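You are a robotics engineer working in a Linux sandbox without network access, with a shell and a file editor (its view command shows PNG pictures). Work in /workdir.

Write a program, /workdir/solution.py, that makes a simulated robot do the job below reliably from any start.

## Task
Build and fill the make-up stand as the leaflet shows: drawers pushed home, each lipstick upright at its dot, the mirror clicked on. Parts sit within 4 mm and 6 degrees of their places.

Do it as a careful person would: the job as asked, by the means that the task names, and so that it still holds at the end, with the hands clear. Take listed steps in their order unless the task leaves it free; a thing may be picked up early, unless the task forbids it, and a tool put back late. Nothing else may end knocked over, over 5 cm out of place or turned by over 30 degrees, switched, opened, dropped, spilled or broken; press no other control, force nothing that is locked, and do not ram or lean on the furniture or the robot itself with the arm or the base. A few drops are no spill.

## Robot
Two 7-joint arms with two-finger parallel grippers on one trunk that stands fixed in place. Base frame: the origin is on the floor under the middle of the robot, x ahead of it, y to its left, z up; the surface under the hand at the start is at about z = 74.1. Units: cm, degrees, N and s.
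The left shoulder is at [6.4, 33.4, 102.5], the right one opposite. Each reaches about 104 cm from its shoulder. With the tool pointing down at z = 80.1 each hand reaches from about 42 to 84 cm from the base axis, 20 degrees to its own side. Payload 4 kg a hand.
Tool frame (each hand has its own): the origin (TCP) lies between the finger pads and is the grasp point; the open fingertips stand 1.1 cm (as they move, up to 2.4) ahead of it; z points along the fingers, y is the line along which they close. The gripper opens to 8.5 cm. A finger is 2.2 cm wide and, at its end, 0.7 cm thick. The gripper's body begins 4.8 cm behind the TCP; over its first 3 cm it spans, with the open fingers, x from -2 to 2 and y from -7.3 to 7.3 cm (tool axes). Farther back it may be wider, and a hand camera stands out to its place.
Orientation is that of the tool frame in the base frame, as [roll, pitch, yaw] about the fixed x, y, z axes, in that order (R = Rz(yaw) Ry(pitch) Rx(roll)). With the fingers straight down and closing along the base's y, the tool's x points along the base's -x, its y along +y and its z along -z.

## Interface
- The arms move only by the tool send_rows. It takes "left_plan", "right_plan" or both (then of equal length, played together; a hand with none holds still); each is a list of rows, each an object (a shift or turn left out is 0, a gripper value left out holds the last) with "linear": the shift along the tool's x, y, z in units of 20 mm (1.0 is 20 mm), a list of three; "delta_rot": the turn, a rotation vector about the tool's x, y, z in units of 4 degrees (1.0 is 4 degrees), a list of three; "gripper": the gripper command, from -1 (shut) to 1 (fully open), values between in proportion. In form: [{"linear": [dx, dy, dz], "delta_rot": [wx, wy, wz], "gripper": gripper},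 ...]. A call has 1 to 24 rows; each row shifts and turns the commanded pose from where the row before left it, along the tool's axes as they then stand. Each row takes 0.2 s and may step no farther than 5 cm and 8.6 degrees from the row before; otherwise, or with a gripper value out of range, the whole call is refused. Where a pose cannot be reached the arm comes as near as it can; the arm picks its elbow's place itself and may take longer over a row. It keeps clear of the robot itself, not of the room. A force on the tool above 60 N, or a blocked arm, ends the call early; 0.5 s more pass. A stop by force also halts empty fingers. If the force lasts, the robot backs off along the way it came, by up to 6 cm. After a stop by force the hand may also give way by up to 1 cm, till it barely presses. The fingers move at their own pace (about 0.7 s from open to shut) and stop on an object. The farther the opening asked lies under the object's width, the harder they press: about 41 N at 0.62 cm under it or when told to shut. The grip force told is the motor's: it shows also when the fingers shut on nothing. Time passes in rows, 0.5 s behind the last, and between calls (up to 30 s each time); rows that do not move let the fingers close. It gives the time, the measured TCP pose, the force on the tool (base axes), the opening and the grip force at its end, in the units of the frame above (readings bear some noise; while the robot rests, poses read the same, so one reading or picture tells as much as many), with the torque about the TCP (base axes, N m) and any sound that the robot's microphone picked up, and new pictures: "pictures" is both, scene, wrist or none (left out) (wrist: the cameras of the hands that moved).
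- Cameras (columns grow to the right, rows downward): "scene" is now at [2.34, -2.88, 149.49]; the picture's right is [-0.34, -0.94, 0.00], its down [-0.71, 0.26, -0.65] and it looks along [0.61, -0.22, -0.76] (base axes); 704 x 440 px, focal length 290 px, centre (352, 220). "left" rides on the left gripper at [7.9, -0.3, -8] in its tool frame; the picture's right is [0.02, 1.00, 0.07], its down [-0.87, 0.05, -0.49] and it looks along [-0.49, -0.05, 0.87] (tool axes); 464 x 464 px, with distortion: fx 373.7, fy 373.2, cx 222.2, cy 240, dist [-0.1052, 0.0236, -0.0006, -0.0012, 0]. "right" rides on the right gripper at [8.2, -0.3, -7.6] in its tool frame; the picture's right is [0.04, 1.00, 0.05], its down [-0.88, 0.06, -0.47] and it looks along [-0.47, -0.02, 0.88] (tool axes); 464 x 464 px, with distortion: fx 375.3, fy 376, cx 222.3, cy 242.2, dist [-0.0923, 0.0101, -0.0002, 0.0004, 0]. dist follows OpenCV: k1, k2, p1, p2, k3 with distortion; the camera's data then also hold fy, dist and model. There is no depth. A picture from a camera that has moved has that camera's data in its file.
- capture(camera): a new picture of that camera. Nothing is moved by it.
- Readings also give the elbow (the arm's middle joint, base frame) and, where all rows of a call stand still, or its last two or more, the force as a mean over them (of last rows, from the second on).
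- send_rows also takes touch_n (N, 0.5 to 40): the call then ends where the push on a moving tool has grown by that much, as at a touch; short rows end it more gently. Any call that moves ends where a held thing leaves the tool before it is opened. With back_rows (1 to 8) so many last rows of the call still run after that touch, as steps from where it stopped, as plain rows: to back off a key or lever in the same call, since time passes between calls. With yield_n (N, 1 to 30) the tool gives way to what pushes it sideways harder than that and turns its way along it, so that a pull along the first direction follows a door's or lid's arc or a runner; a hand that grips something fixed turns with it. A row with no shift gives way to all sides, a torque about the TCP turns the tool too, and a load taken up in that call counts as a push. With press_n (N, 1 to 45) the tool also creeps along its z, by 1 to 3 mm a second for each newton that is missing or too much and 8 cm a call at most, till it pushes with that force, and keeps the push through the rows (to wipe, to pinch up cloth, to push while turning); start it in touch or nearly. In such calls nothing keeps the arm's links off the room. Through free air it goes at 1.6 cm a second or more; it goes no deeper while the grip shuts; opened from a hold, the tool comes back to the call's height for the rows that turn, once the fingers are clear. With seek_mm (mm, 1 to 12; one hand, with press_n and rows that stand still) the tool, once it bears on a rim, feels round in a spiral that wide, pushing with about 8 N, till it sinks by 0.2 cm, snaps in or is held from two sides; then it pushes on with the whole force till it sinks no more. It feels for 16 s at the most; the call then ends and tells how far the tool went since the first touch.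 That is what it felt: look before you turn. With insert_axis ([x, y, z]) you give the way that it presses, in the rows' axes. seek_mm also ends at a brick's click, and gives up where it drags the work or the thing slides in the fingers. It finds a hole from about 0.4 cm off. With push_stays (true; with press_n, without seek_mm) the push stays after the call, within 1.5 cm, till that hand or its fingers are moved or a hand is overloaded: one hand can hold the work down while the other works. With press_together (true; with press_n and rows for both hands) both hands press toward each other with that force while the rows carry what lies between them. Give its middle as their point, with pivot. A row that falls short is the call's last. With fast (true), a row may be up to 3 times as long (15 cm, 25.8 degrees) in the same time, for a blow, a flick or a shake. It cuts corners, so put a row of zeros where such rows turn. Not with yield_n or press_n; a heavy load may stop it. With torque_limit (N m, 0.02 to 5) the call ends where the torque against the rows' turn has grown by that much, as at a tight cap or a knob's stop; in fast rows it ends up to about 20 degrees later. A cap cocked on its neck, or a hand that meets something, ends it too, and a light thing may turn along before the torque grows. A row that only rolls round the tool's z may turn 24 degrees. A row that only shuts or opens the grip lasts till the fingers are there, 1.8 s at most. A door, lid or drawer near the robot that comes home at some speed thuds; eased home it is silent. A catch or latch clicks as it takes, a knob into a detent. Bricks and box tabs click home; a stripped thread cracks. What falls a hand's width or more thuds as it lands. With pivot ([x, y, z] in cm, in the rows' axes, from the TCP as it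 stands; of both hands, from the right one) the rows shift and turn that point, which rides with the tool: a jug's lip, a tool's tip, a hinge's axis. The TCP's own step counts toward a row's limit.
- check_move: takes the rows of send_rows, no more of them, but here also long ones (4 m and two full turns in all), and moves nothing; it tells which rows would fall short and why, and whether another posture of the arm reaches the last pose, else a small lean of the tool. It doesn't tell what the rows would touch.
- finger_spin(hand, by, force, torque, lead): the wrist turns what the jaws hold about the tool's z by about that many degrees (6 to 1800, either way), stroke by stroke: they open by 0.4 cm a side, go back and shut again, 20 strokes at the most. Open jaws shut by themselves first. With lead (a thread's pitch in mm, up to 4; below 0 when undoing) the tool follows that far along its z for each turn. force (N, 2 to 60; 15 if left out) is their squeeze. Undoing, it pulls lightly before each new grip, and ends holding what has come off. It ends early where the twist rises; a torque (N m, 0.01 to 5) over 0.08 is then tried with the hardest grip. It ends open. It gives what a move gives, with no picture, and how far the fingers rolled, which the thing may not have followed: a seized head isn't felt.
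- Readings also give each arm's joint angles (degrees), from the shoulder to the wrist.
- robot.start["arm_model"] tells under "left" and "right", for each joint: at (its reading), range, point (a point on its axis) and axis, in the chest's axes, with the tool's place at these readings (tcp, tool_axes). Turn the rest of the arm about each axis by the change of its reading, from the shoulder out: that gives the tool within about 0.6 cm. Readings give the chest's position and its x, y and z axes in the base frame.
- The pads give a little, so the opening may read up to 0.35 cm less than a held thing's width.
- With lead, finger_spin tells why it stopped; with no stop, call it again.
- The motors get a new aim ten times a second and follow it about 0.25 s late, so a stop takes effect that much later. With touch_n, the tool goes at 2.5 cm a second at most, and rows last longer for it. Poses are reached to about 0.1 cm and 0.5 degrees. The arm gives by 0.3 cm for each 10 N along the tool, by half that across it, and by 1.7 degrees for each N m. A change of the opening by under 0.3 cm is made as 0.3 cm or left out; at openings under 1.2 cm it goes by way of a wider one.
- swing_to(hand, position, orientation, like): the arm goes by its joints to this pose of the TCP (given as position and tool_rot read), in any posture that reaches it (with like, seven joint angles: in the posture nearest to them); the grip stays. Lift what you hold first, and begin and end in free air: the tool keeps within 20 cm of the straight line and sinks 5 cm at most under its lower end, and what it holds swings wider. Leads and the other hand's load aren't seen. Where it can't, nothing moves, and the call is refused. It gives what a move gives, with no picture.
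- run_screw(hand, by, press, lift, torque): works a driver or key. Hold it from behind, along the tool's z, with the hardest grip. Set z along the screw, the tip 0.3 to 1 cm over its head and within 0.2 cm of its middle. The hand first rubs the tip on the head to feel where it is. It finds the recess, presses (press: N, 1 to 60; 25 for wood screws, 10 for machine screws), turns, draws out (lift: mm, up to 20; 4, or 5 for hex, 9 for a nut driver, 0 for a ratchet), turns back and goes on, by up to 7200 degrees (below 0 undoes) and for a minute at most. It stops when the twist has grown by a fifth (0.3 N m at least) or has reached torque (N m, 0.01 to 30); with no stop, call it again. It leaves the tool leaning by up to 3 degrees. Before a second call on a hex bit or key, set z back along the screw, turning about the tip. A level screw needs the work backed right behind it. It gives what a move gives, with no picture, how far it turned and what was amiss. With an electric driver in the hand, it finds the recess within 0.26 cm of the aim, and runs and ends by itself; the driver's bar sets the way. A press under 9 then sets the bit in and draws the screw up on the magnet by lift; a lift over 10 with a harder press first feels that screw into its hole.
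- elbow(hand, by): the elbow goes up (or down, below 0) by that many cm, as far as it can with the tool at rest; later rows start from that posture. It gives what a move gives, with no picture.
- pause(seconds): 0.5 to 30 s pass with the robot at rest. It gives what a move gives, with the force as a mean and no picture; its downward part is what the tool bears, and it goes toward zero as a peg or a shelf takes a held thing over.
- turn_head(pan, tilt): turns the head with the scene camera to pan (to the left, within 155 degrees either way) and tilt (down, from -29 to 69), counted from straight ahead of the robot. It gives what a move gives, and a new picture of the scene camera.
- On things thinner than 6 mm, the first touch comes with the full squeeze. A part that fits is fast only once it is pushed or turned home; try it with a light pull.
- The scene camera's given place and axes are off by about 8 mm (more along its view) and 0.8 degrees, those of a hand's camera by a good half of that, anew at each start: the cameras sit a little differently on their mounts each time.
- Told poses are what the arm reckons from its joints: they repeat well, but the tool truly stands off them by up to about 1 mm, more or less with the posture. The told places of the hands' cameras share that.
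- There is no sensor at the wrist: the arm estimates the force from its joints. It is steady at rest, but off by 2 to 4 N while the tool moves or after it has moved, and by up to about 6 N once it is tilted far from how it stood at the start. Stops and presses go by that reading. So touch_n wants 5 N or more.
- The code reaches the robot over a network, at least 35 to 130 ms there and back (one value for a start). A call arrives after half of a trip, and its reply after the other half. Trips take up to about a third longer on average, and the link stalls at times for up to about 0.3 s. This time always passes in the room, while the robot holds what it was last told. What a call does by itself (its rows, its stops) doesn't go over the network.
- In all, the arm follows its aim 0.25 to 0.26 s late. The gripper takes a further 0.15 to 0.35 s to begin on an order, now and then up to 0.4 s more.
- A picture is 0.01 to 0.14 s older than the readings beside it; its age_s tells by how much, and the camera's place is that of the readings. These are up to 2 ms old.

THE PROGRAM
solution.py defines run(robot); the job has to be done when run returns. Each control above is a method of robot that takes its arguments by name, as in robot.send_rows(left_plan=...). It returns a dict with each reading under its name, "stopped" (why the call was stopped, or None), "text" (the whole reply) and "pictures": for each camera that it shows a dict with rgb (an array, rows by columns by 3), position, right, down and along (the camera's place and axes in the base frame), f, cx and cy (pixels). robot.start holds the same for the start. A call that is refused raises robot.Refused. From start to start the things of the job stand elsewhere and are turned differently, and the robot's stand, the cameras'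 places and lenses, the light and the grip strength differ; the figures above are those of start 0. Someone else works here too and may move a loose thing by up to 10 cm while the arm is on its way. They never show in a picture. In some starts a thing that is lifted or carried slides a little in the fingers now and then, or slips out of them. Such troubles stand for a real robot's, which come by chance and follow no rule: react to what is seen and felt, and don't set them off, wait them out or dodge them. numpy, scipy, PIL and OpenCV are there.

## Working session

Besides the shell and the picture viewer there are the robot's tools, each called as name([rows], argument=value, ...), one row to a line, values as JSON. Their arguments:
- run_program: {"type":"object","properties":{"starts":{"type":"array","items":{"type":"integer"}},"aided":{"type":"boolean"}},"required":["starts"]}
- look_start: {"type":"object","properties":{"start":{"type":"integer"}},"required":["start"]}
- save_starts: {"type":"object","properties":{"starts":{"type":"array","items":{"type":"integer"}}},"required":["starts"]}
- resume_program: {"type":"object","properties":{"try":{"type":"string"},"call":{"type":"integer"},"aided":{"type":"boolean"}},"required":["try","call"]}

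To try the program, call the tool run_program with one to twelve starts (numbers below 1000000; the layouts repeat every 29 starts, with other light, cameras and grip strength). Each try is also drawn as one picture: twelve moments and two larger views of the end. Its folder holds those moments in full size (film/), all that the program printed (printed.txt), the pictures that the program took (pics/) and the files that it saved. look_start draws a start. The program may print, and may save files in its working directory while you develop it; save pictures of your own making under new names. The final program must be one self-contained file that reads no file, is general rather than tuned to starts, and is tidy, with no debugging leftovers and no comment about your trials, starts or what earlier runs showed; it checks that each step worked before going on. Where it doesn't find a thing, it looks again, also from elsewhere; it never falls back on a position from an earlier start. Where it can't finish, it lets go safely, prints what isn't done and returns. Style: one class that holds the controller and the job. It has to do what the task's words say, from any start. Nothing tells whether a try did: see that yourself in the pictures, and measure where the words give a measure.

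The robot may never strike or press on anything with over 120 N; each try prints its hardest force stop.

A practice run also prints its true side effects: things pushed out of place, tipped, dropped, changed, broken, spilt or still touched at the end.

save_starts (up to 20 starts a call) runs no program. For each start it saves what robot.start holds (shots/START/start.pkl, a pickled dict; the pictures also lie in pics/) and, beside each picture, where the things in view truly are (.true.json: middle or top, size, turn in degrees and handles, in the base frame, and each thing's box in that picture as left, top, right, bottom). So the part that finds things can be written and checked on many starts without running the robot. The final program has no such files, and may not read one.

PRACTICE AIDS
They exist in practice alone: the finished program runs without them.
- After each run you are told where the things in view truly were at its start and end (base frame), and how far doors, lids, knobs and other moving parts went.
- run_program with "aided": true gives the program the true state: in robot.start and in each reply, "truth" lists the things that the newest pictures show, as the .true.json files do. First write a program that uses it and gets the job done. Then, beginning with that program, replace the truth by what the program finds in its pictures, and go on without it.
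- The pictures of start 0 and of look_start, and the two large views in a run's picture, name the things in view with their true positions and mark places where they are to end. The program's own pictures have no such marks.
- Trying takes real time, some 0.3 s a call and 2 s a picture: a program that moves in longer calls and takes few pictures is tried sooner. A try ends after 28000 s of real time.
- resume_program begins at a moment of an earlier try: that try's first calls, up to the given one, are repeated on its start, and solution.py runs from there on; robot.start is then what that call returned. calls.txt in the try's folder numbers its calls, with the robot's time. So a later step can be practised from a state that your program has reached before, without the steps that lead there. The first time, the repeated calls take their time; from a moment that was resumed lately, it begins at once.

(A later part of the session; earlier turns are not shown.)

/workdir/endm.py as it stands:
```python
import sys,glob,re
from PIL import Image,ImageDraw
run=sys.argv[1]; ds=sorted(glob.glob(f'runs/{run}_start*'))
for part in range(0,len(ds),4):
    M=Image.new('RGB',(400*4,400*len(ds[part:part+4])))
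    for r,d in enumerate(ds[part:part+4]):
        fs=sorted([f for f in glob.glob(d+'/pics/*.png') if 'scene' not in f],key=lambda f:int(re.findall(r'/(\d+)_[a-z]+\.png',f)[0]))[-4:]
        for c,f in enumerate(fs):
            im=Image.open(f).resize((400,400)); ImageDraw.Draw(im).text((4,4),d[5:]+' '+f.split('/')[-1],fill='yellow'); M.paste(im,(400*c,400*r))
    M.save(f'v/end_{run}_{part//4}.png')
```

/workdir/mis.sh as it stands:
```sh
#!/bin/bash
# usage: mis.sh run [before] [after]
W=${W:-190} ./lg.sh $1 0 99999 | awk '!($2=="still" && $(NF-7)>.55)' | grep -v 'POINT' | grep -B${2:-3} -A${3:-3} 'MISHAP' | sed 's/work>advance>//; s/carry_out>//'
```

run_program(starts=[228,217,233,234])

```text
start 228: the program ran to its end; ended at 1408 s after 931 calls; force stops 0; side effects: none; picture: runs/081_start228/film.png
truly, at the start (base frame, cm): make-up stand base middle [60.7, 18.6, 74.9], turned 139.0 degrees; upright panel middle [64.2, 63.2, 78.1], turned 118.0 degrees; upright panel middle [66.0, 59.8, 78.1], turned 117.0 degrees; upright panel middle [67.8, 56.4, 78.1], turned 118.0 degrees; white back panel middle [62.5, 66.7, 77.8], turned -153.0 degrees; pink drawer middle [45.9, 40.0, 76.9], turned -70.0 degrees; pink drawer middle [61.5, 41.5, 76.9], turned -83.0 degrees; top deck middle [92.6, -7.3, 76.0], turned 119.0 degrees; ruby lipstick middle [68.2, -3.8, 77.7], turned -74.0 degrees; rose lipstick middle [72.4, -16.4, 77.7], turned -98.0 degrees; coral lipstick middle [70.2, 2.5, 77.7], turned -107.0 degrees; plum lipstick middle [63.0, -7.2, 77.7], turned -96.0 degrees; cocoa lipstick middle [74.8, -10.7, 77.7], turned -54.0 degrees; onyx lipstick middle [74.3, -0.6, 77.7], turned 71.0 degrees; black powder brush middle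 [54.7, -2.4, 81.1], turned -99.0 degrees; teal shadow brush middle [58.7, -21.3, 80.3], turned 166.0 degrees
truly, at the end (base frame, cm): make-up stand base middle [60.7, 18.6, 74.9], turned 139.0 degrees; upright panel middle [60.7, 18.5, 78.4], turned -40.0 degrees; upright panel middle [69.3, 11.0, 78.4], turned -41.0 degrees; upright panel middle [52.1, 25.9, 78.4], turned -40.0 degrees; white back panel middle [56.6, 13.7, 77.9], turned 139.0 degrees; pink drawer middle [65.5, 15.4, 78.2], turned 140.0 degrees; pink drawer middle [56.9, 22.8, 78.2], turned 139.0 degrees; top deck middle [60.4, 18.2, 82.9], turned 139.0 degrees; ruby lipstick middle [67.2, 12.7, 85.9], turned -55.0 degrees; rose lipstick middle [64.6, 15.0, 85.9], turned -78.0 degrees; coral lipstick middle [62.0, 17.2, 85.9], turned -103.0 degrees; plum lipstick middle [59.3, 19.5, 85.9], turned -62.0 degrees; cocoa lipstick middle [56.6, 21.7, 85.9], turned 101.0 degrees; onyx lipstick middle [54.0, 24.0, 85.9], turned 91.0 degrees; black powder brush middle [50.1, 20.9, 88.5], turned -48.0 degrees; teal shadow brush middle [61.6, 11.2, 87.7], turned -175.0 degrees
Mishap: the left arm did not follow its way.
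Mishap: a part is not in its place.
The stand is built and filled.
calls 931 real 1709

start 217: the program ran to its end; ended at 1320 s after 763 calls; force stops 0; side effects: none; picture: runs/081_start217/film.png
truly, at the start (base frame, cm): make-up stand base middle [56.1, 1.5, 74.1], turned -20.0 degrees; upright panel middle [70.4, 40.6, 77.5], turned 79.0 degrees; upright panel middle [70.7, 38.1, 77.5], turned 75.0 degrees; upright panel middle [68.8, 32.8, 77.5], turned 79.0 degrees; white back panel middle [71.2, 44.5, 77.1], turned -11.0 degrees; pink drawer middle [46.7, 23.6, 76.2], turned -97.0 degrees; pink drawer middle [71.3, 16.8, 76.2], turned -164.0 degrees; top deck middle [85.2, -15.5, 75.3], turned 123.0 degrees; ruby lipstick middle [60.4, -44.8, 77.0], turned -110.0 degrees; rose lipstick middle [62.5, -16.2, 77.0], turned -115.0 degrees; coral lipstick middle [44.7, -29.9, 77.0], turned 61.0 degrees; plum lipstick middle [61.5, -32.4, 77.0], turned -134.0 degrees; cocoa lipstick middle [57.2, -19.9, 77.0], turned 51.0 degrees; onyx lipstick middle [49.1, -18.6, 77.0], turned 126.0 degrees; black powder brush middle [42.1, -18.9, 80.5], turned 159.0 degrees; teal shadow brush middle [41.1, -23.3, 79.7], turned -134.0 degrees
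truly, at the end (base frame, cm): make-up stand base middle [50.4, -1.8, 74.1], turned -94.0 degrees; upright panel middle [49.6, -13.5, 77.7], turned 87.0 degrees; upright panel middle [51.4, 9.9, 77.7], turned -95.0 degrees; white back panel middle [56.9, -2.2, 77.3], turned -94.0 degrees; pink drawer middle [50.1, 4.1, 77.6], turned -94.0 degrees; pink drawer middle [49.3, -7.6, 77.6], turned -94.0 degrees; top deck middle [50.9, -1.8, 82.5], turned -94.0 degrees; ruby lipstick middle [51.3, 7.1, 85.5], turned -59.0 degrees; rose lipstick middle [51.1, 3.6, 85.5], turned -60.0 degrees; coral lipstick middle [50.8, 0.0, 85.5], turned 144.0 degrees; plum lipstick middle [50.6, -3.6, 85.5], turned -94.0 degrees; cocoa lipstick middle [50.3, -7.1, 85.5], turned 62.0 degrees; onyx lipstick middle [50.0, -10.8, 85.5], turned 76.0 degrees; black powder brush middle [56.5, 7.7, 88.2], turned 62.0 degrees; teal shadow brush middle [55.3, -7.7, 87.4], turned -124.0 degrees; teal shadow brush middle [56.1, 3.4, 87.4], turned -115.0 degrees
The stand is built and filled.
calls 763 real 1558

start 233: the program ran to its end; ended at 1273 s after 780 calls; force stops 0; side effects: none; picture: runs/081_start233/film.png
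truly, at the start (base frame, cm): make-up stand base middle [69.8, -5.7, 74.9], turned -92.0 degrees; upright panel middle [64.9, 32.9, 78.2], turned 95.0 degrees; upright panel middle [65.2, 29.0, 78.2], turned 95.0 degrees; upright panel middle [65.6, 25.0, 78.2], turned 95.0 degrees; white back panel middle [64.5, 36.8, 77.8], turned -175.0 degrees; pink drawer middle [52.1, 0.7, 76.9], turned -50.0 degrees; pink drawer middle [71.2, 16.4, 76.9], turned -94.0 degrees; top deck middle [83.6, -39.2, 76.0], turned -69.0 degrees; ruby lipstick middle [54.0, -24.8, 77.8], turned -98.0 degrees; rose lipstick middle [62.4, -23.1, 77.8], turned 103.0 degrees; coral lipstick middle [67.6, -47.4, 77.8], turned -131.0 degrees; plum lipstick middle [60.4, -46.2, 77.8], turned -131.0 degrees; cocoa lipstick middle [54.3, -13.8, 77.8], turned -64.0 degrees; onyx lipstick middle [59.5, -32.4, 77.8], turned -111.0 degrees; black powder brush middle [48.7, -26.3, 81.2], turned -79.0 degrees; teal shadow brush middle [49.9, -30.5, 80.4], turned 128.0 degrees
truly, at the end (base frame, cm): make-up stand base middle [61.3, -5.8, 74.9], turned -91.0 degrees; upright panel middle [61.7, 5.8, 78.4], turned 88.0 degrees; upright panel middle [61.5, -5.8, 78.4], turned 89.0 degrees; upright panel middle [61.3, -17.4, 78.4], turned 89.0 degrees; pink drawer middle [60.5, -11.6, 78.3], turned -91.0 degrees; pink drawer middle [60.7, 0.0, 78.3], turned -91.0 degrees; top deck middle [61.9, -5.8, 83.1], turned -91.0 degrees; ruby lipstick middle [61.8, 3.0, 86.1], turned -70.0 degrees; rose lipstick middle [61.6, -0.5, 86.1], turned 116.0 degrees; coral lipstick middle [61.6, -4.0, 86.1], turned -86.0 degrees; plum lipstick middle [61.5, -7.5, 86.1], turned -57.0 degrees; cocoa lipstick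 middle [61.5, -11.1, 86.1], turned -65.0 degrees; onyx lipstick middle [61.4, -14.7, 86.1], turned -96.0 degrees; black powder brush middle [66.4, -15.7, 88.7], turned 115.0 degrees; teal shadow brush middle [66.6, -0.4, 87.9], turned 67.0 degrees; teal shadow brush middle [66.5, -11.4, 87.9], turned 27.0 degrees
The stand is built and filled.
calls 780 real 1509

start 234: the program ran to its end; ended at 1636 s after 1038 calls; force stops 0; side effects: none; picture: runs/081_start234/film.png
truly, at the start (base frame, cm): make-up stand base middle [64.9, 18.9, 74.8], turned -78.0 degrees; upright panel middle [58.9, 63.1, 78.1], turned 136.0 degrees; upright panel middle [63.3, 59.7, 78.1], turned 135.0 degrees; upright panel middle [65.5, 58.9, 78.1], turned 136.0 degrees; white back panel middle [57.7, 65.2, 77.7], turned -135.0 degrees; pink drawer middle [45.2, 29.3, 76.8], turned -168.0 degrees; pink drawer middle [66.6, 42.2, 76.8], turned 101.0 degrees; top deck middle [85.3, -8.7, 75.9], turned -178.0 degrees; ruby lipstick middle [61.4, -8.5, 77.7], turned -128.0 degrees; rose lipstick middle [57.6, -25.6, 77.7], turned 74.0 degrees; coral lipstick middle [70.4, -21.4, 77.7], turned 24.0 degrees; plum lipstick middle [66.2, 3.3, 77.7], turned -41.0 degrees; cocoa lipstick middle [63.3, -15.7, 77.7], turned -98.0 degrees; onyx lipstick middle [65.4, -7.2, 77.7], turned -97.0 degrees; black powder brush middle [48.5, -0.1, 81.1], turned 77.0 degrees; teal shadow brush middle [49.3, -4.4, 80.3], turned -79.0 degrees
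truly, at the end (base frame, cm): make-up stand base middle [62.4, 18.8, 74.8], turned -92.0 degrees; upright panel middle [63.0, 30.4, 78.3], turned 88.0 degrees; upright panel middle [62.5, 18.8, 78.3], turned 89.0 degrees; upright panel middle [62.0, 7.3, 78.3], turned -92.0 degrees; pink drawer middle [61.4, 13.1, 78.2], turned -92.0 degrees; pink drawer middle [61.9, 24.6, 78.2], turned -92.0 degrees; top deck middle [62.9, 18.8, 83.0], turned -92.0 degrees; ruby lipstick middle [62.9, 27.6, 86.0], turned -143.0 degrees; rose lipstick middle [62.8, 24.1, 86.0], turned -139.0 degrees; coral lipstick middle [62.7, 20.6, 86.0], turned -7.0 degrees; plum lipstick middle [62.5, 17.0, 86.0], turned -29.0 degrees; cocoa lipstick middle [62.4, 13.5, 86.0], turned -127.0 degrees; onyx lipstick middle [62.3, 10.0, 86.0], turned -115.0 degrees; black powder brush middle [68.0, 28.4, 88.6], turned -17.0 degrees; teal shadow brush middle [67.9, 24.1, 87.9], turned -37.0 degrees; teal shadow brush middle [67.4, 13.1, 87.9], turned 130.0 degrees
Mishap: the upright is not where it was.
Mishap: stopped in row 4 (left hand): the held thing left the tool.
Mishap: no hand can put the upright aside.
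The stand is built and filled.
calls 1038 real 1811
```

```bash
cd /workdir && python build.py final && ./mis.sh 081_start228 9 12 | cut -c1-210; echo ======; ./mis.sh 081_start234 4 6 | cut -c1-170
```

```text
2549 lines
265 CHOSEN deck left [0 -0.3 2.7] 50 17.44 4.70 left [0 -0.3 2.7] 50 18.09 4.70 meet None cost 35.53
265 PULL 18.55 [] [0 0 0 0 0 15] left [0 -0.3 2.7] 50 27.94
272 ELBOW left [-8 75 -37 48 -15 38 76] [4 70 0 49 -61 48 95]
274 measure deck 0.79 [0 0 0 -0.03 -0.01 0]
281 CHOSEN deck left [0 -0.3 2.7] 50 12.94 4.70 left [0 -0.3 2.7] 50 16.59 4.70 meet None cost 29.53
285 measure deck 0.77 [0 0 0 0.01 0.02 0]
291 measure deck 0.63 [0 0 0 0 0 0]
295 ELBOW left [-47 61 -75 120 -59 -24 116] [-3 32 0 122 -113 35 149]
296 ASTRAY left 0.06 0.41 [-29 38 -36 121 50 -16 -6] [60.06 19.35 89.86 -179.9 -50.2 -40.7]
296 MISHAP the left arm did not follow its way insert>poise>travel>cross
297 UNFLIP left [-29 38 -36 121 50 -16 -6]
297 travel fault left 5.37 ease -5.37 [-1 21 0 121 -149 40 -159] 13 23 over 0.00 [60.06 19.35 89.86 -179.9 -50.2 -40.7] [68.75 21.2 123.49 -104.8 -53.3 -100.7]
329 measure base 0.77 [-0.02 -0.08 0.03 -0.6 -0.13 0.29] [-0.11 -0.06 -0.07 0.06 0.05 -0.04] [-0.12 -0.06 -0.05 0.06 0.04 -0.06] [-0.02 0.08 -0.04 -0.03 -0.04 -0.06]
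337 measure powder brush 0.74 [0.02 0 0.04 -0.03 -0.02 0] [-0.02 -0.01 0 0.01 -0.02 0]
338 measure deck 0.68 [0 0 0 0 -0.01 0]
344 ELBOW left [-43 51 -61 121 -32 -13 84] [-3 32 0 122 -113 35 149]
350 measure deck 0.75 [-0.01 0.01 -0.04 0.01 0.11 0.02] base 0.74 [-0.01 0.17 -0.09 -0.02 -0.1 -0.03] [0.05 0.04 -0.05 0.02 0.02 0.01]
355 short deck 0.04
357 measure deck 0.74 [-0.02 0 -0.04 -0.08 0.09 0.01] base 0.72 [0.03 -0.04 0 0 -0.02 0.04] [0.04 0.02 -0.05 0.02 0 -0.02]
361 measure deck 0.79 [-0.02 0.05 0 0.06 -0.22 0.04] base 0.74 [0 0.03 0 0 -0.01 0] [0.06 0.04 -0.07 0.03 0.01 -0.02]
361 PLACED deck [-0.04 0.04 0.04 0.3 0.01 0.1]
361 UNFLIP left [-25 34 -21 129 60 -30 -13]
--
809 CHOSEN mirror left [0 0 6.7] 0 0.17 3.60 left [0 0 6.7] 0 3.00 3.60 meet None cost 3.17
814 measure mirror 0.61 [0.06 -0.01 0 -0.04 0 0.01]
823 measure mirror 0.74 [0.04 -0.01 0.01 -0.06 -0.49 -0.01] post 0.74 [-0.01 0 0.01 -0.17 0.14 -0.53] deck 0.79 [0 -0.02 0.03 0 0.01 -0.02] [-0.04 0.01 -0.04 -0.03 -0.01 0]
828 short mirror 0.20
834 press [0.14 0.03 0.06 0.31 -0.36 0.18] [-2.3, 2.5, 30.4] snap
839 measure mirror 0.72 [-0.02 -0.05 -0.02 1.21 -0.13 0.01] deck 0.79 [-0.02 -0.01 -0.02 0.03 0.01 0.04] [-0.04 0 -0.04 -0.03 -0.02 -0.02]
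839 PLACED mirror [-0.03 -0.11 0.07 1.25 -0.18 0.16]
852 measure deck 0.82 [0.01 -0.03 0.04 0.02 -0.02 0.06] [-0.01 0.03 -0.04 -0.06 -0.06 -0.04] [0 -0.01 0.05 0.02 -0.02 -0.01] [-0.01 -0.02 0.04 0.04 -0.04 -0.03]
852 FINAL upri 0.05 0 upri 0.03 0 upri 0.07 1 back 0.07 0 deck 0.07 0 draw 0.96 1 draw 0.11 0 plum 0.06 1 ruby 0.09 1 cora 0.08 1 onyx 0.11 1 coco 0.03 1 rose 0.04 0 shad 0.08 0 shad 0.08 0 
852 MISHAP a part is not in its place work
889 measure deck 0.77 [-0.04 0.03 0.04 -0.02 0.01 0.1] [0.02 0.03 0.01 -0.08 0 -0.03] [-0.02 0.05 -0.05 -0.03 0.01 -0.02] [-0.03 -0.01 -0.02 0.04 0 -0.07]
889 still drawer 0.51 111.87 [0.31 -0.15 0.11 0.3 0.17 -1.62]
899 measure drawer 0.63 [-0.02 -0.15 -0.35 2.17 -0.82 0.36] deck 0.79 [-0.04 -0.04 0.04 0.03 -0.09 -0.02] [-0.02 0.04 -0.02 -0.07 0 0]
899 PLACED drawer [0.1 0.57 -0.25 1.96 -0.19 -0.31]
908 measure drawer 0.78 [-0.06 0.19 -0.01 0.54 0.22 0.5] deck 0.79 [0 -0.02 -0.02 0.04 -0.01 0.03] [-0.02 0.03 -0.01 -0.04 0 -0.01]
908 PLACED drawer [-0.05 0.18 0 0.5 0.23 0.46]
925 measure deck 0.81 [0 0 -0.03 -0.05 0.07 0.02] [-0.02 -0.02 0.02 0.02 -0.05 -0.04] [-0.04 0 -0.02 0.02 0.01 -0.02] [-0.03 -0.01 -0.03 -0.02 0.01 0.05]
925 FINAL upri 0.05 0 upri 0.03 0 upri 0.07 1 back 0.07 0 deck 0.07 0 draw 0.11 1 draw 0.11 1 plum 0.05 0 ruby 0.08 0 cora 0.08 0 onyx 0.02 0 coco 0.06 1 rose 0.03 1 shad 0.09 0 shad 0.08 0 
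======
199 measure upright 0.82 [0 0.03 0.08 0.06 -0.16 0.11] base 0.82 [0.02 0 -0.01 -0.05 -0.02 -0.04] [-0.01 0.01 -0.04 -0.01 0.02 -0.01]
199 PLACED upright [0.02 0.04 0.02 0.05 -0.01 0.17]
199 CHOSEN upright left [0 0 5.2] 0 0.24 3.20 left [0 0 5.2] 0 0.32 3.20 meet None cost 0.56
204 measure upright 0.31 [0.54 -0.01 0 0 0.13 0.07]
204 MISHAP the upright is not where it was approach
240 measure base 0.81 [0.01 0 -0.01 -0.05 -0.02 0.02] [-0.04 0.02 -0.05 -0.01 0.05 -0.1] [0.01 -0.01 -0.01 -0.02 -0.02 -0.04] [0.02 -0.01 0 -0.02 -0.02 -0.03]
240 still upright 0.28 185.85 [-0.5 -0.04 -0.11 -0.57 -0.64 -0.09]
248 measure upright 0.42 [0 -0.02 0.04 -0.35 -0.13 -0.31] [-0.01 -0.01 0 0.01 -0.01 -0.01]
258 likeliest upright 0.72 1 [64.78 59.52 74.56]
258 REFOUND upright [64.78 59.52 74.56 -0.1 33.1 -44.1]
258 CHOSEN upright left [0 0 6.2] -20 5.67 2.20 left [0 0 6.2] -20 2.76 3.20 meet None cost 8.43
264 measure upright 0.89 [0 0.01 0 0.13 -0.05 0]
274 MISHAP stopped in row 4 (left hand): the held thing left the tool insert>poise>travel>cross>move>play
308 measure base 0.77 [0.01 -0.02 -0.03 0.01 -0.1 -0.02] [-0.01 0.01 0 -0.04 0.03 -0.05] [0 0.02 -0.02 0.02 -0.03 -0.03] [0 0.02 -0.01 0.01 -0.04 -0.02]
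319 likeliest upright 0.37 59 [66.43 19.47 78.38]
319 likeliest upright 0.75 11 [66.25 19.17 75.76]
319 REFOUND upright [66.25 19.17 75.76 -56.8 89.7 34.7]
319 MISHAP no hand can put the upright aside plan_step>plan_aside
319 NUDGE upright left -7.18 [58.13 23.39 78.17 180 20 91.5] [6 0.16 0]
362 measure base 0.82 [0.05 -0.02 -0.02 -0.04 -0.01 -0.01] [0 0.02 0 -0.04 -0.03 -0.02] [0 0.03 -0.02 -0.08 0.03 -0.03] [-0.01 0.02 0 -0.08 0.04 -0.04]
362 still upright 0.48 557.24 [0.05 1.06 -0.23 1.67 0.08 2.75]
369 measure upright 0.46 [-0.06 0.57 0.01 0.15 0.16 1.56] [-0.05 -0.02 -0.02 0.03 -0.05 -0.02]
375 likeliest upright 0.74 1 [70.23 19 75.73]
375 REFOUND upright [70.23 19 75.74 90.4 77.3 178.8]
```

```bash
cd /workdir && cmp solution.py final_080.py && echo same && wc -l solution.py && python -c "import ast;ast.parse(open('solution.py').read())" && grep -n "open(\|np.load\|pickle\|truth" solution.py | head
```

```text
same
2549 solution.py
```

run_program(starts=[235,236,237,238,239,240])

```text
start 235: the program ran to its end; ended at 1488 s after 897 calls; force stops 0; side effects: none; picture: runs/082_start235/film.png
truly, at the start (base frame, cm): make-up stand base middle [72.0, -0.1, 74.8], turned -87.0 degrees; upright panel middle [75.0, 46.1, 78.0], turned 78.0 degrees; upright panel middle [74.2, 42.3, 78.0], turned 78.0 degrees; upright panel middle [73.3, 38.6, 78.0], turned 78.0 degrees; white back panel middle [75.8, 49.8, 77.6], turned 168.0 degrees; pink drawer middle [53.3, 7.8, 76.7], turned -66.0 degrees; pink drawer middle [71.8, 25.8, 76.7], turned -13.0 degrees; top deck middle [74.5, -37.0, 75.9], turned 76.0 degrees; ruby lipstick middle [56.8, -6.8, 77.5], turned -132.0 degrees; rose lipstick middle [63.1, -18.2, 77.5],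 turned -139.0 degrees; coral lipstick middle [63.8, -32.9, 77.5], turned 57.0 degrees; plum lipstick middle [62.1, -44.4, 77.5], turned 23.0 degrees; cocoa lipstick middle [56.8, -16.6, 77.5], turned -79.0 degrees; onyx lipstick middle [60.2, -30.4, 77.5], turned -50.0 degrees; black powder brush middle [51.6, -12.1, 80.9], turned -61.0 degrees; teal shadow brush middle [49.0, -31.1, 80.1], turned -165.0 degrees
truly, at the end (base frame, cm): make-up stand base middle [57.2, 6.1, 74.8], turned -101.0 degrees; upright panel middle [55.1, -5.0, 78.2], turned 80.0 degrees; upright panel middle [59.4, 17.2, 78.2], turned 78.0 degrees; pink drawer middle [57.6, 11.8, 78.1], turned -101.0 degrees; pink drawer middle [55.4, 0.7, 78.1], turned -101.0 degrees; top deck middle [57.6, 6.0, 82.7], turned -101.0 degrees; ruby lipstick middle [59.0, 14.6, 85.7], turned -44.0 degrees; rose lipstick middle [58.2, 11.1, 85.7], turned 179.0 degrees; coral lipstick middle [57.6, 7.8, 85.7], turned 136.0 degrees; plum lipstick middle [57.1, 4.4, 85.7], turned -23.0 degrees; cocoa lipstick middle [56.3, 1.1, 85.7], turned 0.0 degrees; onyx lipstick middle [55.8, -2.3, 85.7], turned -15.0 degrees; black powder brush middle [63.9, 14.6, 88.3], turned -146.0 degrees; teal shadow brush middle [61.2, -0.1, 87.5], turned -131.0 degrees; teal shadow brush middle [63.1, 10.5, 87.5], turned -147.0 degrees; black powder brush middle [60.3, -4.2, 88.3], turned 94.0 degrees
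Mishap: stopped in row 4 (right hand): the held thing left the tool.
Mishap: stopped in row 9 (right hand): the held thing left the tool.
The stand is built and filled.

start 236: the program ran to its end; ended at 1427 s after 887 calls; force stops 0; side effects: none; picture: runs/082_start236/film.png
truly, at the start (base frame, cm): make-up stand base middle [73.0, -6.4, 73.9], turned 172.0 degrees; upright panel middle [63.2, 40.1, 77.2], turned 101.0 degrees; upright panel middle [63.9, 36.2, 77.2], turned 101.0 degrees; upright panel middle [64.7, 32.4, 77.2], turned 101.0 degrees; white back panel middle [62.4, 43.9, 76.9], turned -169.0 degrees; pink drawer middle [48.3, 10.4, 75.9], turned -168.0 degrees; pink drawer middle [62.1, 17.3, 75.9], turned 167.0 degrees; top deck middle [75.7, -40.4, 75.1], turned -55.0 degrees; ruby lipstick middle [62.0, -17.3, 76.8], turned -80.0 degrees; rose lipstick middle [58.5, -27.6, 76.8], turned -75.0 degrees; coral lipstick middle [44.0, -37.4, 76.8], turned -60.0 degrees; plum lipstick middle [77.4, -19.0, 76.8], turned -104.0 degrees; cocoa lipstick middle [59.1, -41.4, 76.8], turned -115.0 degrees; onyx lipstick middle [51.4, -32.1, 76.8], turned -53.0 degrees; black powder brush middle [48.8, -8.0, 80.2], turned 79.0 degrees; teal shadow brush middle [47.7, -12.2, 79.4], turned -125.0 degrees
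truly, at the end (base frame, cm): make-up stand base middle [55.1, 5.7, 73.9], turned 143.0 degrees; upright panel middle [64.4, -1.2, 77.5], turned -36.0 degrees; upright panel middle [45.8, 12.5, 77.5], turned -36.0 degrees; upright panel middle [55.1, 5.6, 77.5], turned -36.0 degrees; white back panel middle [51.3, 0.5, 77.0], turned 143.0 degrees; pink drawer middle [50.9, 9.7, 77.3], turned 143.0 degrees; pink drawer middle [60.2, 2.8, 77.3], turned 143.0 degrees; top deck middle [54.9, 5.4, 82.1], turned 143.0 degrees; ruby lipstick middle [62.2, 0.3, 85.1], turned -71.0 degrees; rose lipstick middle [59.4, 2.5, 85.1], turned 23.0 degrees; coral lipstick middle [56.5, 4.5, 85.1], turned -7.0 degrees; plum lipstick middle [53.6, 6.7, 85.1], turned -126.0 degrees; cocoa lipstick middle [50.8, 8.8, 85.1], turned -33.0 degrees; onyx lipstick middle [48.0, 10.9, 85.1], turned -14.0 degrees; black powder brush middle [59.9, -4.2, 87.7], turned 57.0 degrees; teal shadow brush middle [47.7, 4.8, 86.9], turned -131.0 degrees
The stand is built and filled.

start 237: the program ran to its end; ended at 1203 s after 753 calls; force stops 0; side effects: none; picture: runs/082_start237/film.png
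truly, at the start (base frame, cm): make-up stand base middle [64.5, 7.7, 74.6], turned -163.0 degrees; upright panel middle [59.2, 48.0, 77.9], turned 64.0 degrees; upright panel middle [58.4, 44.0, 77.9], turned 64.0 degrees; upright panel middle [56.7, 40.6, 77.9], turned 64.0 degrees; white back panel middle [61.8, 51.0, 77.5], turned -26.0 degrees; pink drawer middle [50.2, 23.8, 76.6], turned -41.0 degrees; pink drawer middle [70.0, 32.8, 76.6], turned -52.0 degrees; top deck middle [93.9, -7.4, 75.7], turned -88.0 degrees; ruby lipstick middle [80.3, -30.5, 77.4], turned -38.0 degrees; rose lipstick middle [64.8, -2.4, 77.4], turned 43.0 degrees; coral lipstick middle [77.9, -24.2, 77.4], turned 69.0 degrees; plum lipstick middle [68.8, -12.1, 77.4], turned 77.0 degrees; cocoa lipstick middle [59.5, -11.4, 77.4], turned 161.0 degrees; onyx lipstick middle [66.7, -22.1, 77.4], turned 56.0 degrees; black powder brush middle [55.0, -19.7, 80.8], turned 14.0 degrees; teal shadow brush middle [61.7, -37.9, 80.0], turned -161.0 degrees
truly, at the end (base frame, cm): make-up stand base middle [64.4, 7.7, 74.6], turned -163.0 degrees; upright panel middle [75.4, 10.9, 78.1], turned 17.0 degrees; upright panel middle [64.5, 7.6, 78.1], turned 17.0 degrees; upright panel middle [53.5, 4.4, 78.1], turned 17.0 degrees; pink drawer middle [58.8, 6.8, 78.0], turned -163.0 degrees; pink drawer middle [69.7, 10.0, 78.0], turned -163.0 degrees; top deck middle [64.6, 7.3, 82.7], turned -163.0 degrees; ruby lipstick middle [72.8, 10.1, 85.6], turned -6.0 degrees; rose lipstick middle [69.5, 9.1, 85.6], turned -16.0 degrees; coral lipstick middle [66.1, 8.0, 85.6], turned 70.0 degrees; plum lipstick middle [62.8, 7.0, 85.6], turned 79.0 degrees; cocoa lipstick middle [59.5, 6.0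, 85.6], turned 163.0 degrees; onyx lipstick middle [56.1, 5.1, 85.6], turned 88.0 degrees; black powder brush middle [56.7, 0.1, 88.3], turned 61.0 degrees; teal shadow brush middle [60.7, 1.3, 87.5], turned -85.0 degrees; teal shadow brush middle [71.0, 4.5, 87.5], turned 138.0 degrees
The stand is built and filled.

start 238: the program ran to its end; ended at 1707 s after 1055 calls; force stops 0; side effects: none; picture: runs/082_start238/film.png
truly, at the start (base frame, cm): make-up stand base middle [70.1, 14.7, 74.7], turned 104.0 degrees; upright panel middle [57.5, 60.6, 78.1], turned 100.0 degrees; upright panel middle [58.1, 56.7, 78.1], turned 100.0 degrees; upright panel middle [58.8, 52.8, 78.1], turned -80.0 degrees; white back panel middle [55.3, 65.7, 77.7], turned -172.0 degrees; pink drawer middle [48.6, 30.5, 76.7], turned -77.0 degrees; pink drawer middle [66.5, 38.1, 76.7], turned -56.0 degrees; top deck middle [88.4, -17.0, 75.8], turned 153.0 degrees; ruby lipstick middle [65.0, -27.3, 77.6], turned 71.0 degrees; rose lipstick middle [63.6, -17.6, 77.6], turned 42.0 degrees; coral lipstick middle [75.0, -1.9, 77.6], turned -17.0 degrees; plum lipstick middle [69.2, -4.6, 77.6], turned -105.0 degrees; cocoa lipstick middle [60.3, -0.4, 77.6], turned 167.0 degrees; onyx lipstick middle [65.0, -9.6, 77.6], turned -68.0 degrees; black powder brush middle [54.1, -3.5, 81.1], turned -117.0 degrees; teal shadow brush middle [55.3, -7.8, 80.3], turned -36.0 degrees
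truly, at the end (base frame, cm): make-up stand base middle [61.1, 11.4, 74.7], turned 178.0 degrees; upright panel middle [49.4, 11.6, 78.3], turned 179.0 degrees; white back panel middle [61.0, 4.8, 77.8], turned 178.0 degrees; top deck middle [61.2, 10.9, 83.0], turned 179.0 degrees; ruby lipstick middle [70.2, 10.9, 86.0], turned 69.0 degrees; rose lipstick middle [66.6, 11.0, 86.0], turned 71.0 degrees; coral lipstick middle [62.9, 11.1, 86.0], turned -64.0 degrees; plum lipstick middle [59.4, 11.2, 86.0], turned -75.0 degrees; cocoa lipstick middle [55.8, 11.2, 86.0], turned 105.0 degrees; onyx lipstick middle [52.2, 11.3, 86.0], turned -40.0 degrees; black powder brush middle [71.0, 5.9, 88.7], turned -162.0 degrees; teal shadow brush middle [55.5, 6.2, 87.9], turned -52.0 degrees; teal shadow brush middle [66.7, 6.0, 87.9], turned 5.0 degrees; black powder brush middle [51.1, 6.4, 88.7], turned 135.0 degrees; gold mirror stem middle [61.1, 6.0, 86.1], turned 179.0 degrees; round mirror middle [61.1, 6.0, 93.8], turned -3.0 degrees
Mishap: the back panel is not where it was.
Mishap: stopped in row 3 (left hand): the held thing left the tool.
Mishap: no hand can put the back panel aside.
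Mishap: no hand can put the back panel aside.
The stand is built and filled.

start 239: the program ran to its end; ended at 1387 s after 850 calls; force stops 0; side effects: none; picture: runs/082_start239/film.png
truly, at the start (base frame, cm): make-up stand base middle [70.4, 16.1, 74.9], turned 101.0 degrees; upright panel middle [50.9, 52.9, 78.2], turned 118.0 degrees; upright panel middle [52.7, 49.5, 78.2], turned 118.0 degrees; upright panel middle [54.6, 46.1, 78.2], turned 118.0 degrees; white back panel middle [47.1, 57.9, 77.4], turned -157.0 degrees; pink drawer middle [50.5, 22.3, 76.9], turned 18.0 degrees; pink drawer middle [63.6, 35.5, 76.9], turned -74.0 degrees; top deck middle [77.4, -12.9, 76.1], turned 121.0 degrees; ruby lipstick middle [54.8, -13.7, 77.8], turned -156.0 degrees; rose lipstick middle [58.6, 0.7, 77.8], turned -40.0 degrees; coral lipstick middle [59.4, -4.6, 77.8], turned -16.0 degrees; plum lipstick middle [63.4, -16.4, 77.8], turned 56.0 degrees; cocoa lipstick middle [58.7, -22.4, 77.8], turned -151.0 degrees; onyx lipstick middle [56.0, -7.0, 77.8], turned 70.0 degrees; black powder brush middle [47.1, -3.3, 81.1], turned 165.0 degrees; teal shadow brush middle [52.3, -21.9, 80.4], turned -164.0 degrees
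truly, at the end (base frame, cm): make-up stand base middle [55.4, 13.2, 74.9], turned 100.0 degrees; upright panel middle [57.4, 1.9, 78.4], turned 100.0 degrees; upright panel middle [53.3, 24.4, 78.4], turned 101.0 degrees; white back panel middle [49.2, 12.0, 78.0], turned 100.0 degrees; pink drawer middle [55.1, 19.0, 78.3], turned 101.0 degrees; pink drawer middle [57.1, 7.7, 78.3], turned 100.0 degrees; top deck middle [55.0, 13.1, 83.0], turned 100.0 degrees; ruby lipstick middle [56.9, 4.6, 86.0], turned -87.0 degrees; rose lipstick middle [56.3, 8.1, 86.0], turned -29.0 degrees; coral lipstick middle [55.6, 11.4, 86.0], turned -7.0 degrees; plum lipstick middle [55.1, 14.8, 86.0], turned 82.0 degrees; cocoa lipstick middle [54.4, 18.4, 86.0], turned -96.0 degrees; onyx lipstick middle [53.8, 21.7, 86.0], turned 96.0 degrees; black powder brush middle [48.8, 21.8, 88.6], turned -168.0 degrees; teal shadow brush middle [51.5, 6.9, 87.8], turned -154.0 degrees; teal shadow brush middle [49.5, 17.6, 87.8], turned -119.0 degrees
Mishap: the back panel does not sit right.
The stand is built and filled.

start 240: the program ran to its end; ended at 1357 s after 804 calls; force stops 0; side effects: none; picture: runs/082_start240/film.png
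truly, at the start (base frame, cm): make-up stand base middle [69.6, 9.0, 73.8], turned 169.0 degrees; upright panel middle [70.6, 49.7, 77.0], turned 127.0 degrees; upright panel middle [71.9, 47.7, 77.0], turned 129.0 degrees; upright panel middle [74.3, 44.7, 77.0], turned 129.0 degrees; white back panel middle [67.1, 53.6, 76.6], turned 39.0 degrees; pink drawer middle [58.0, 30.8, 75.8], turned -91.0 degrees; pink drawer middle [75.5, 29.4, 75.8], turned 99.0 degrees; top deck middle [79.9, -25.2, 74.9], turned 70.0 degrees; ruby lipstick middle [66.4, -10.1, 76.6], turned -128.0 degrees; rose lipstick middle [58.1, -45.1, 76.6], turned -158.0 degrees; coral lipstick middle [56.8, -25.8, 76.6], turned 105.0 degrees; plum lipstick middle [57.2, -31.3, 76.6], turned -93.0 degrees; cocoa lipstick middle [57.8, -8.1, 76.6], turned -133.0 degrees; onyx lipstick middle [73.2, -7.2, 76.6], turned 63.0 degrees; black powder brush middle [48.2, -7.8, 79.9], turned 155.0 degrees; teal shadow brush middle [48.4, -12.1, 79.1], turned 62.0 degrees
truly, at the end (base frame, cm): make-up stand base middle [57.7, 8.9, 73.8], turned -102.0 degrees; upright panel middle [60.2, 19.9, 77.2], turned 78.0 degrees; upright panel middle [55.5, -2.1, 77.2], turned 78.0 degrees; pink drawer middle [55.8, 3.7, 77.1], turned -102.0 degrees; pink drawer middle [58.2, 14.7, 77.1], turned -102.0 degrees; top deck middle [58.3, 8.8, 81.7], turned -102.0 degrees; ruby lipstick middle [59.8, 17.2, 84.6], turned -110.0 degrees; rose lipstick middle [59.0, 13.9, 84.6], turned -126.0 degrees; coral lipstick middle [58.3, 10.6, 84.6], turned 79.0 degrees; plum lipstick middle [57.6, 7.2, 84.6], turned -61.0 degrees; cocoa lipstick middle [56.9, 3.8, 84.6], turned -130.0 degrees; onyx lipstick middle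 [56.2, 0.5, 84.6], turned 95.0 degrees; black powder brush middle [64.7, 17.1, 87.2], turned 158.0 degrees; teal shadow brush middle [63.9, 13.1, 86.5], turned 91.0 degrees; teal shadow brush middle [61.7, 2.7, 86.5], turned 62.0 degrees; black powder brush middle [60.8, -1.4, 87.2], turned 19.0 degrees
The stand is built and filled.
```

```bash
cd /workdir && python endm.py 082 && ls v/end_082*
```

```text
v/end_082_0.png
v/end_082_1.png
```

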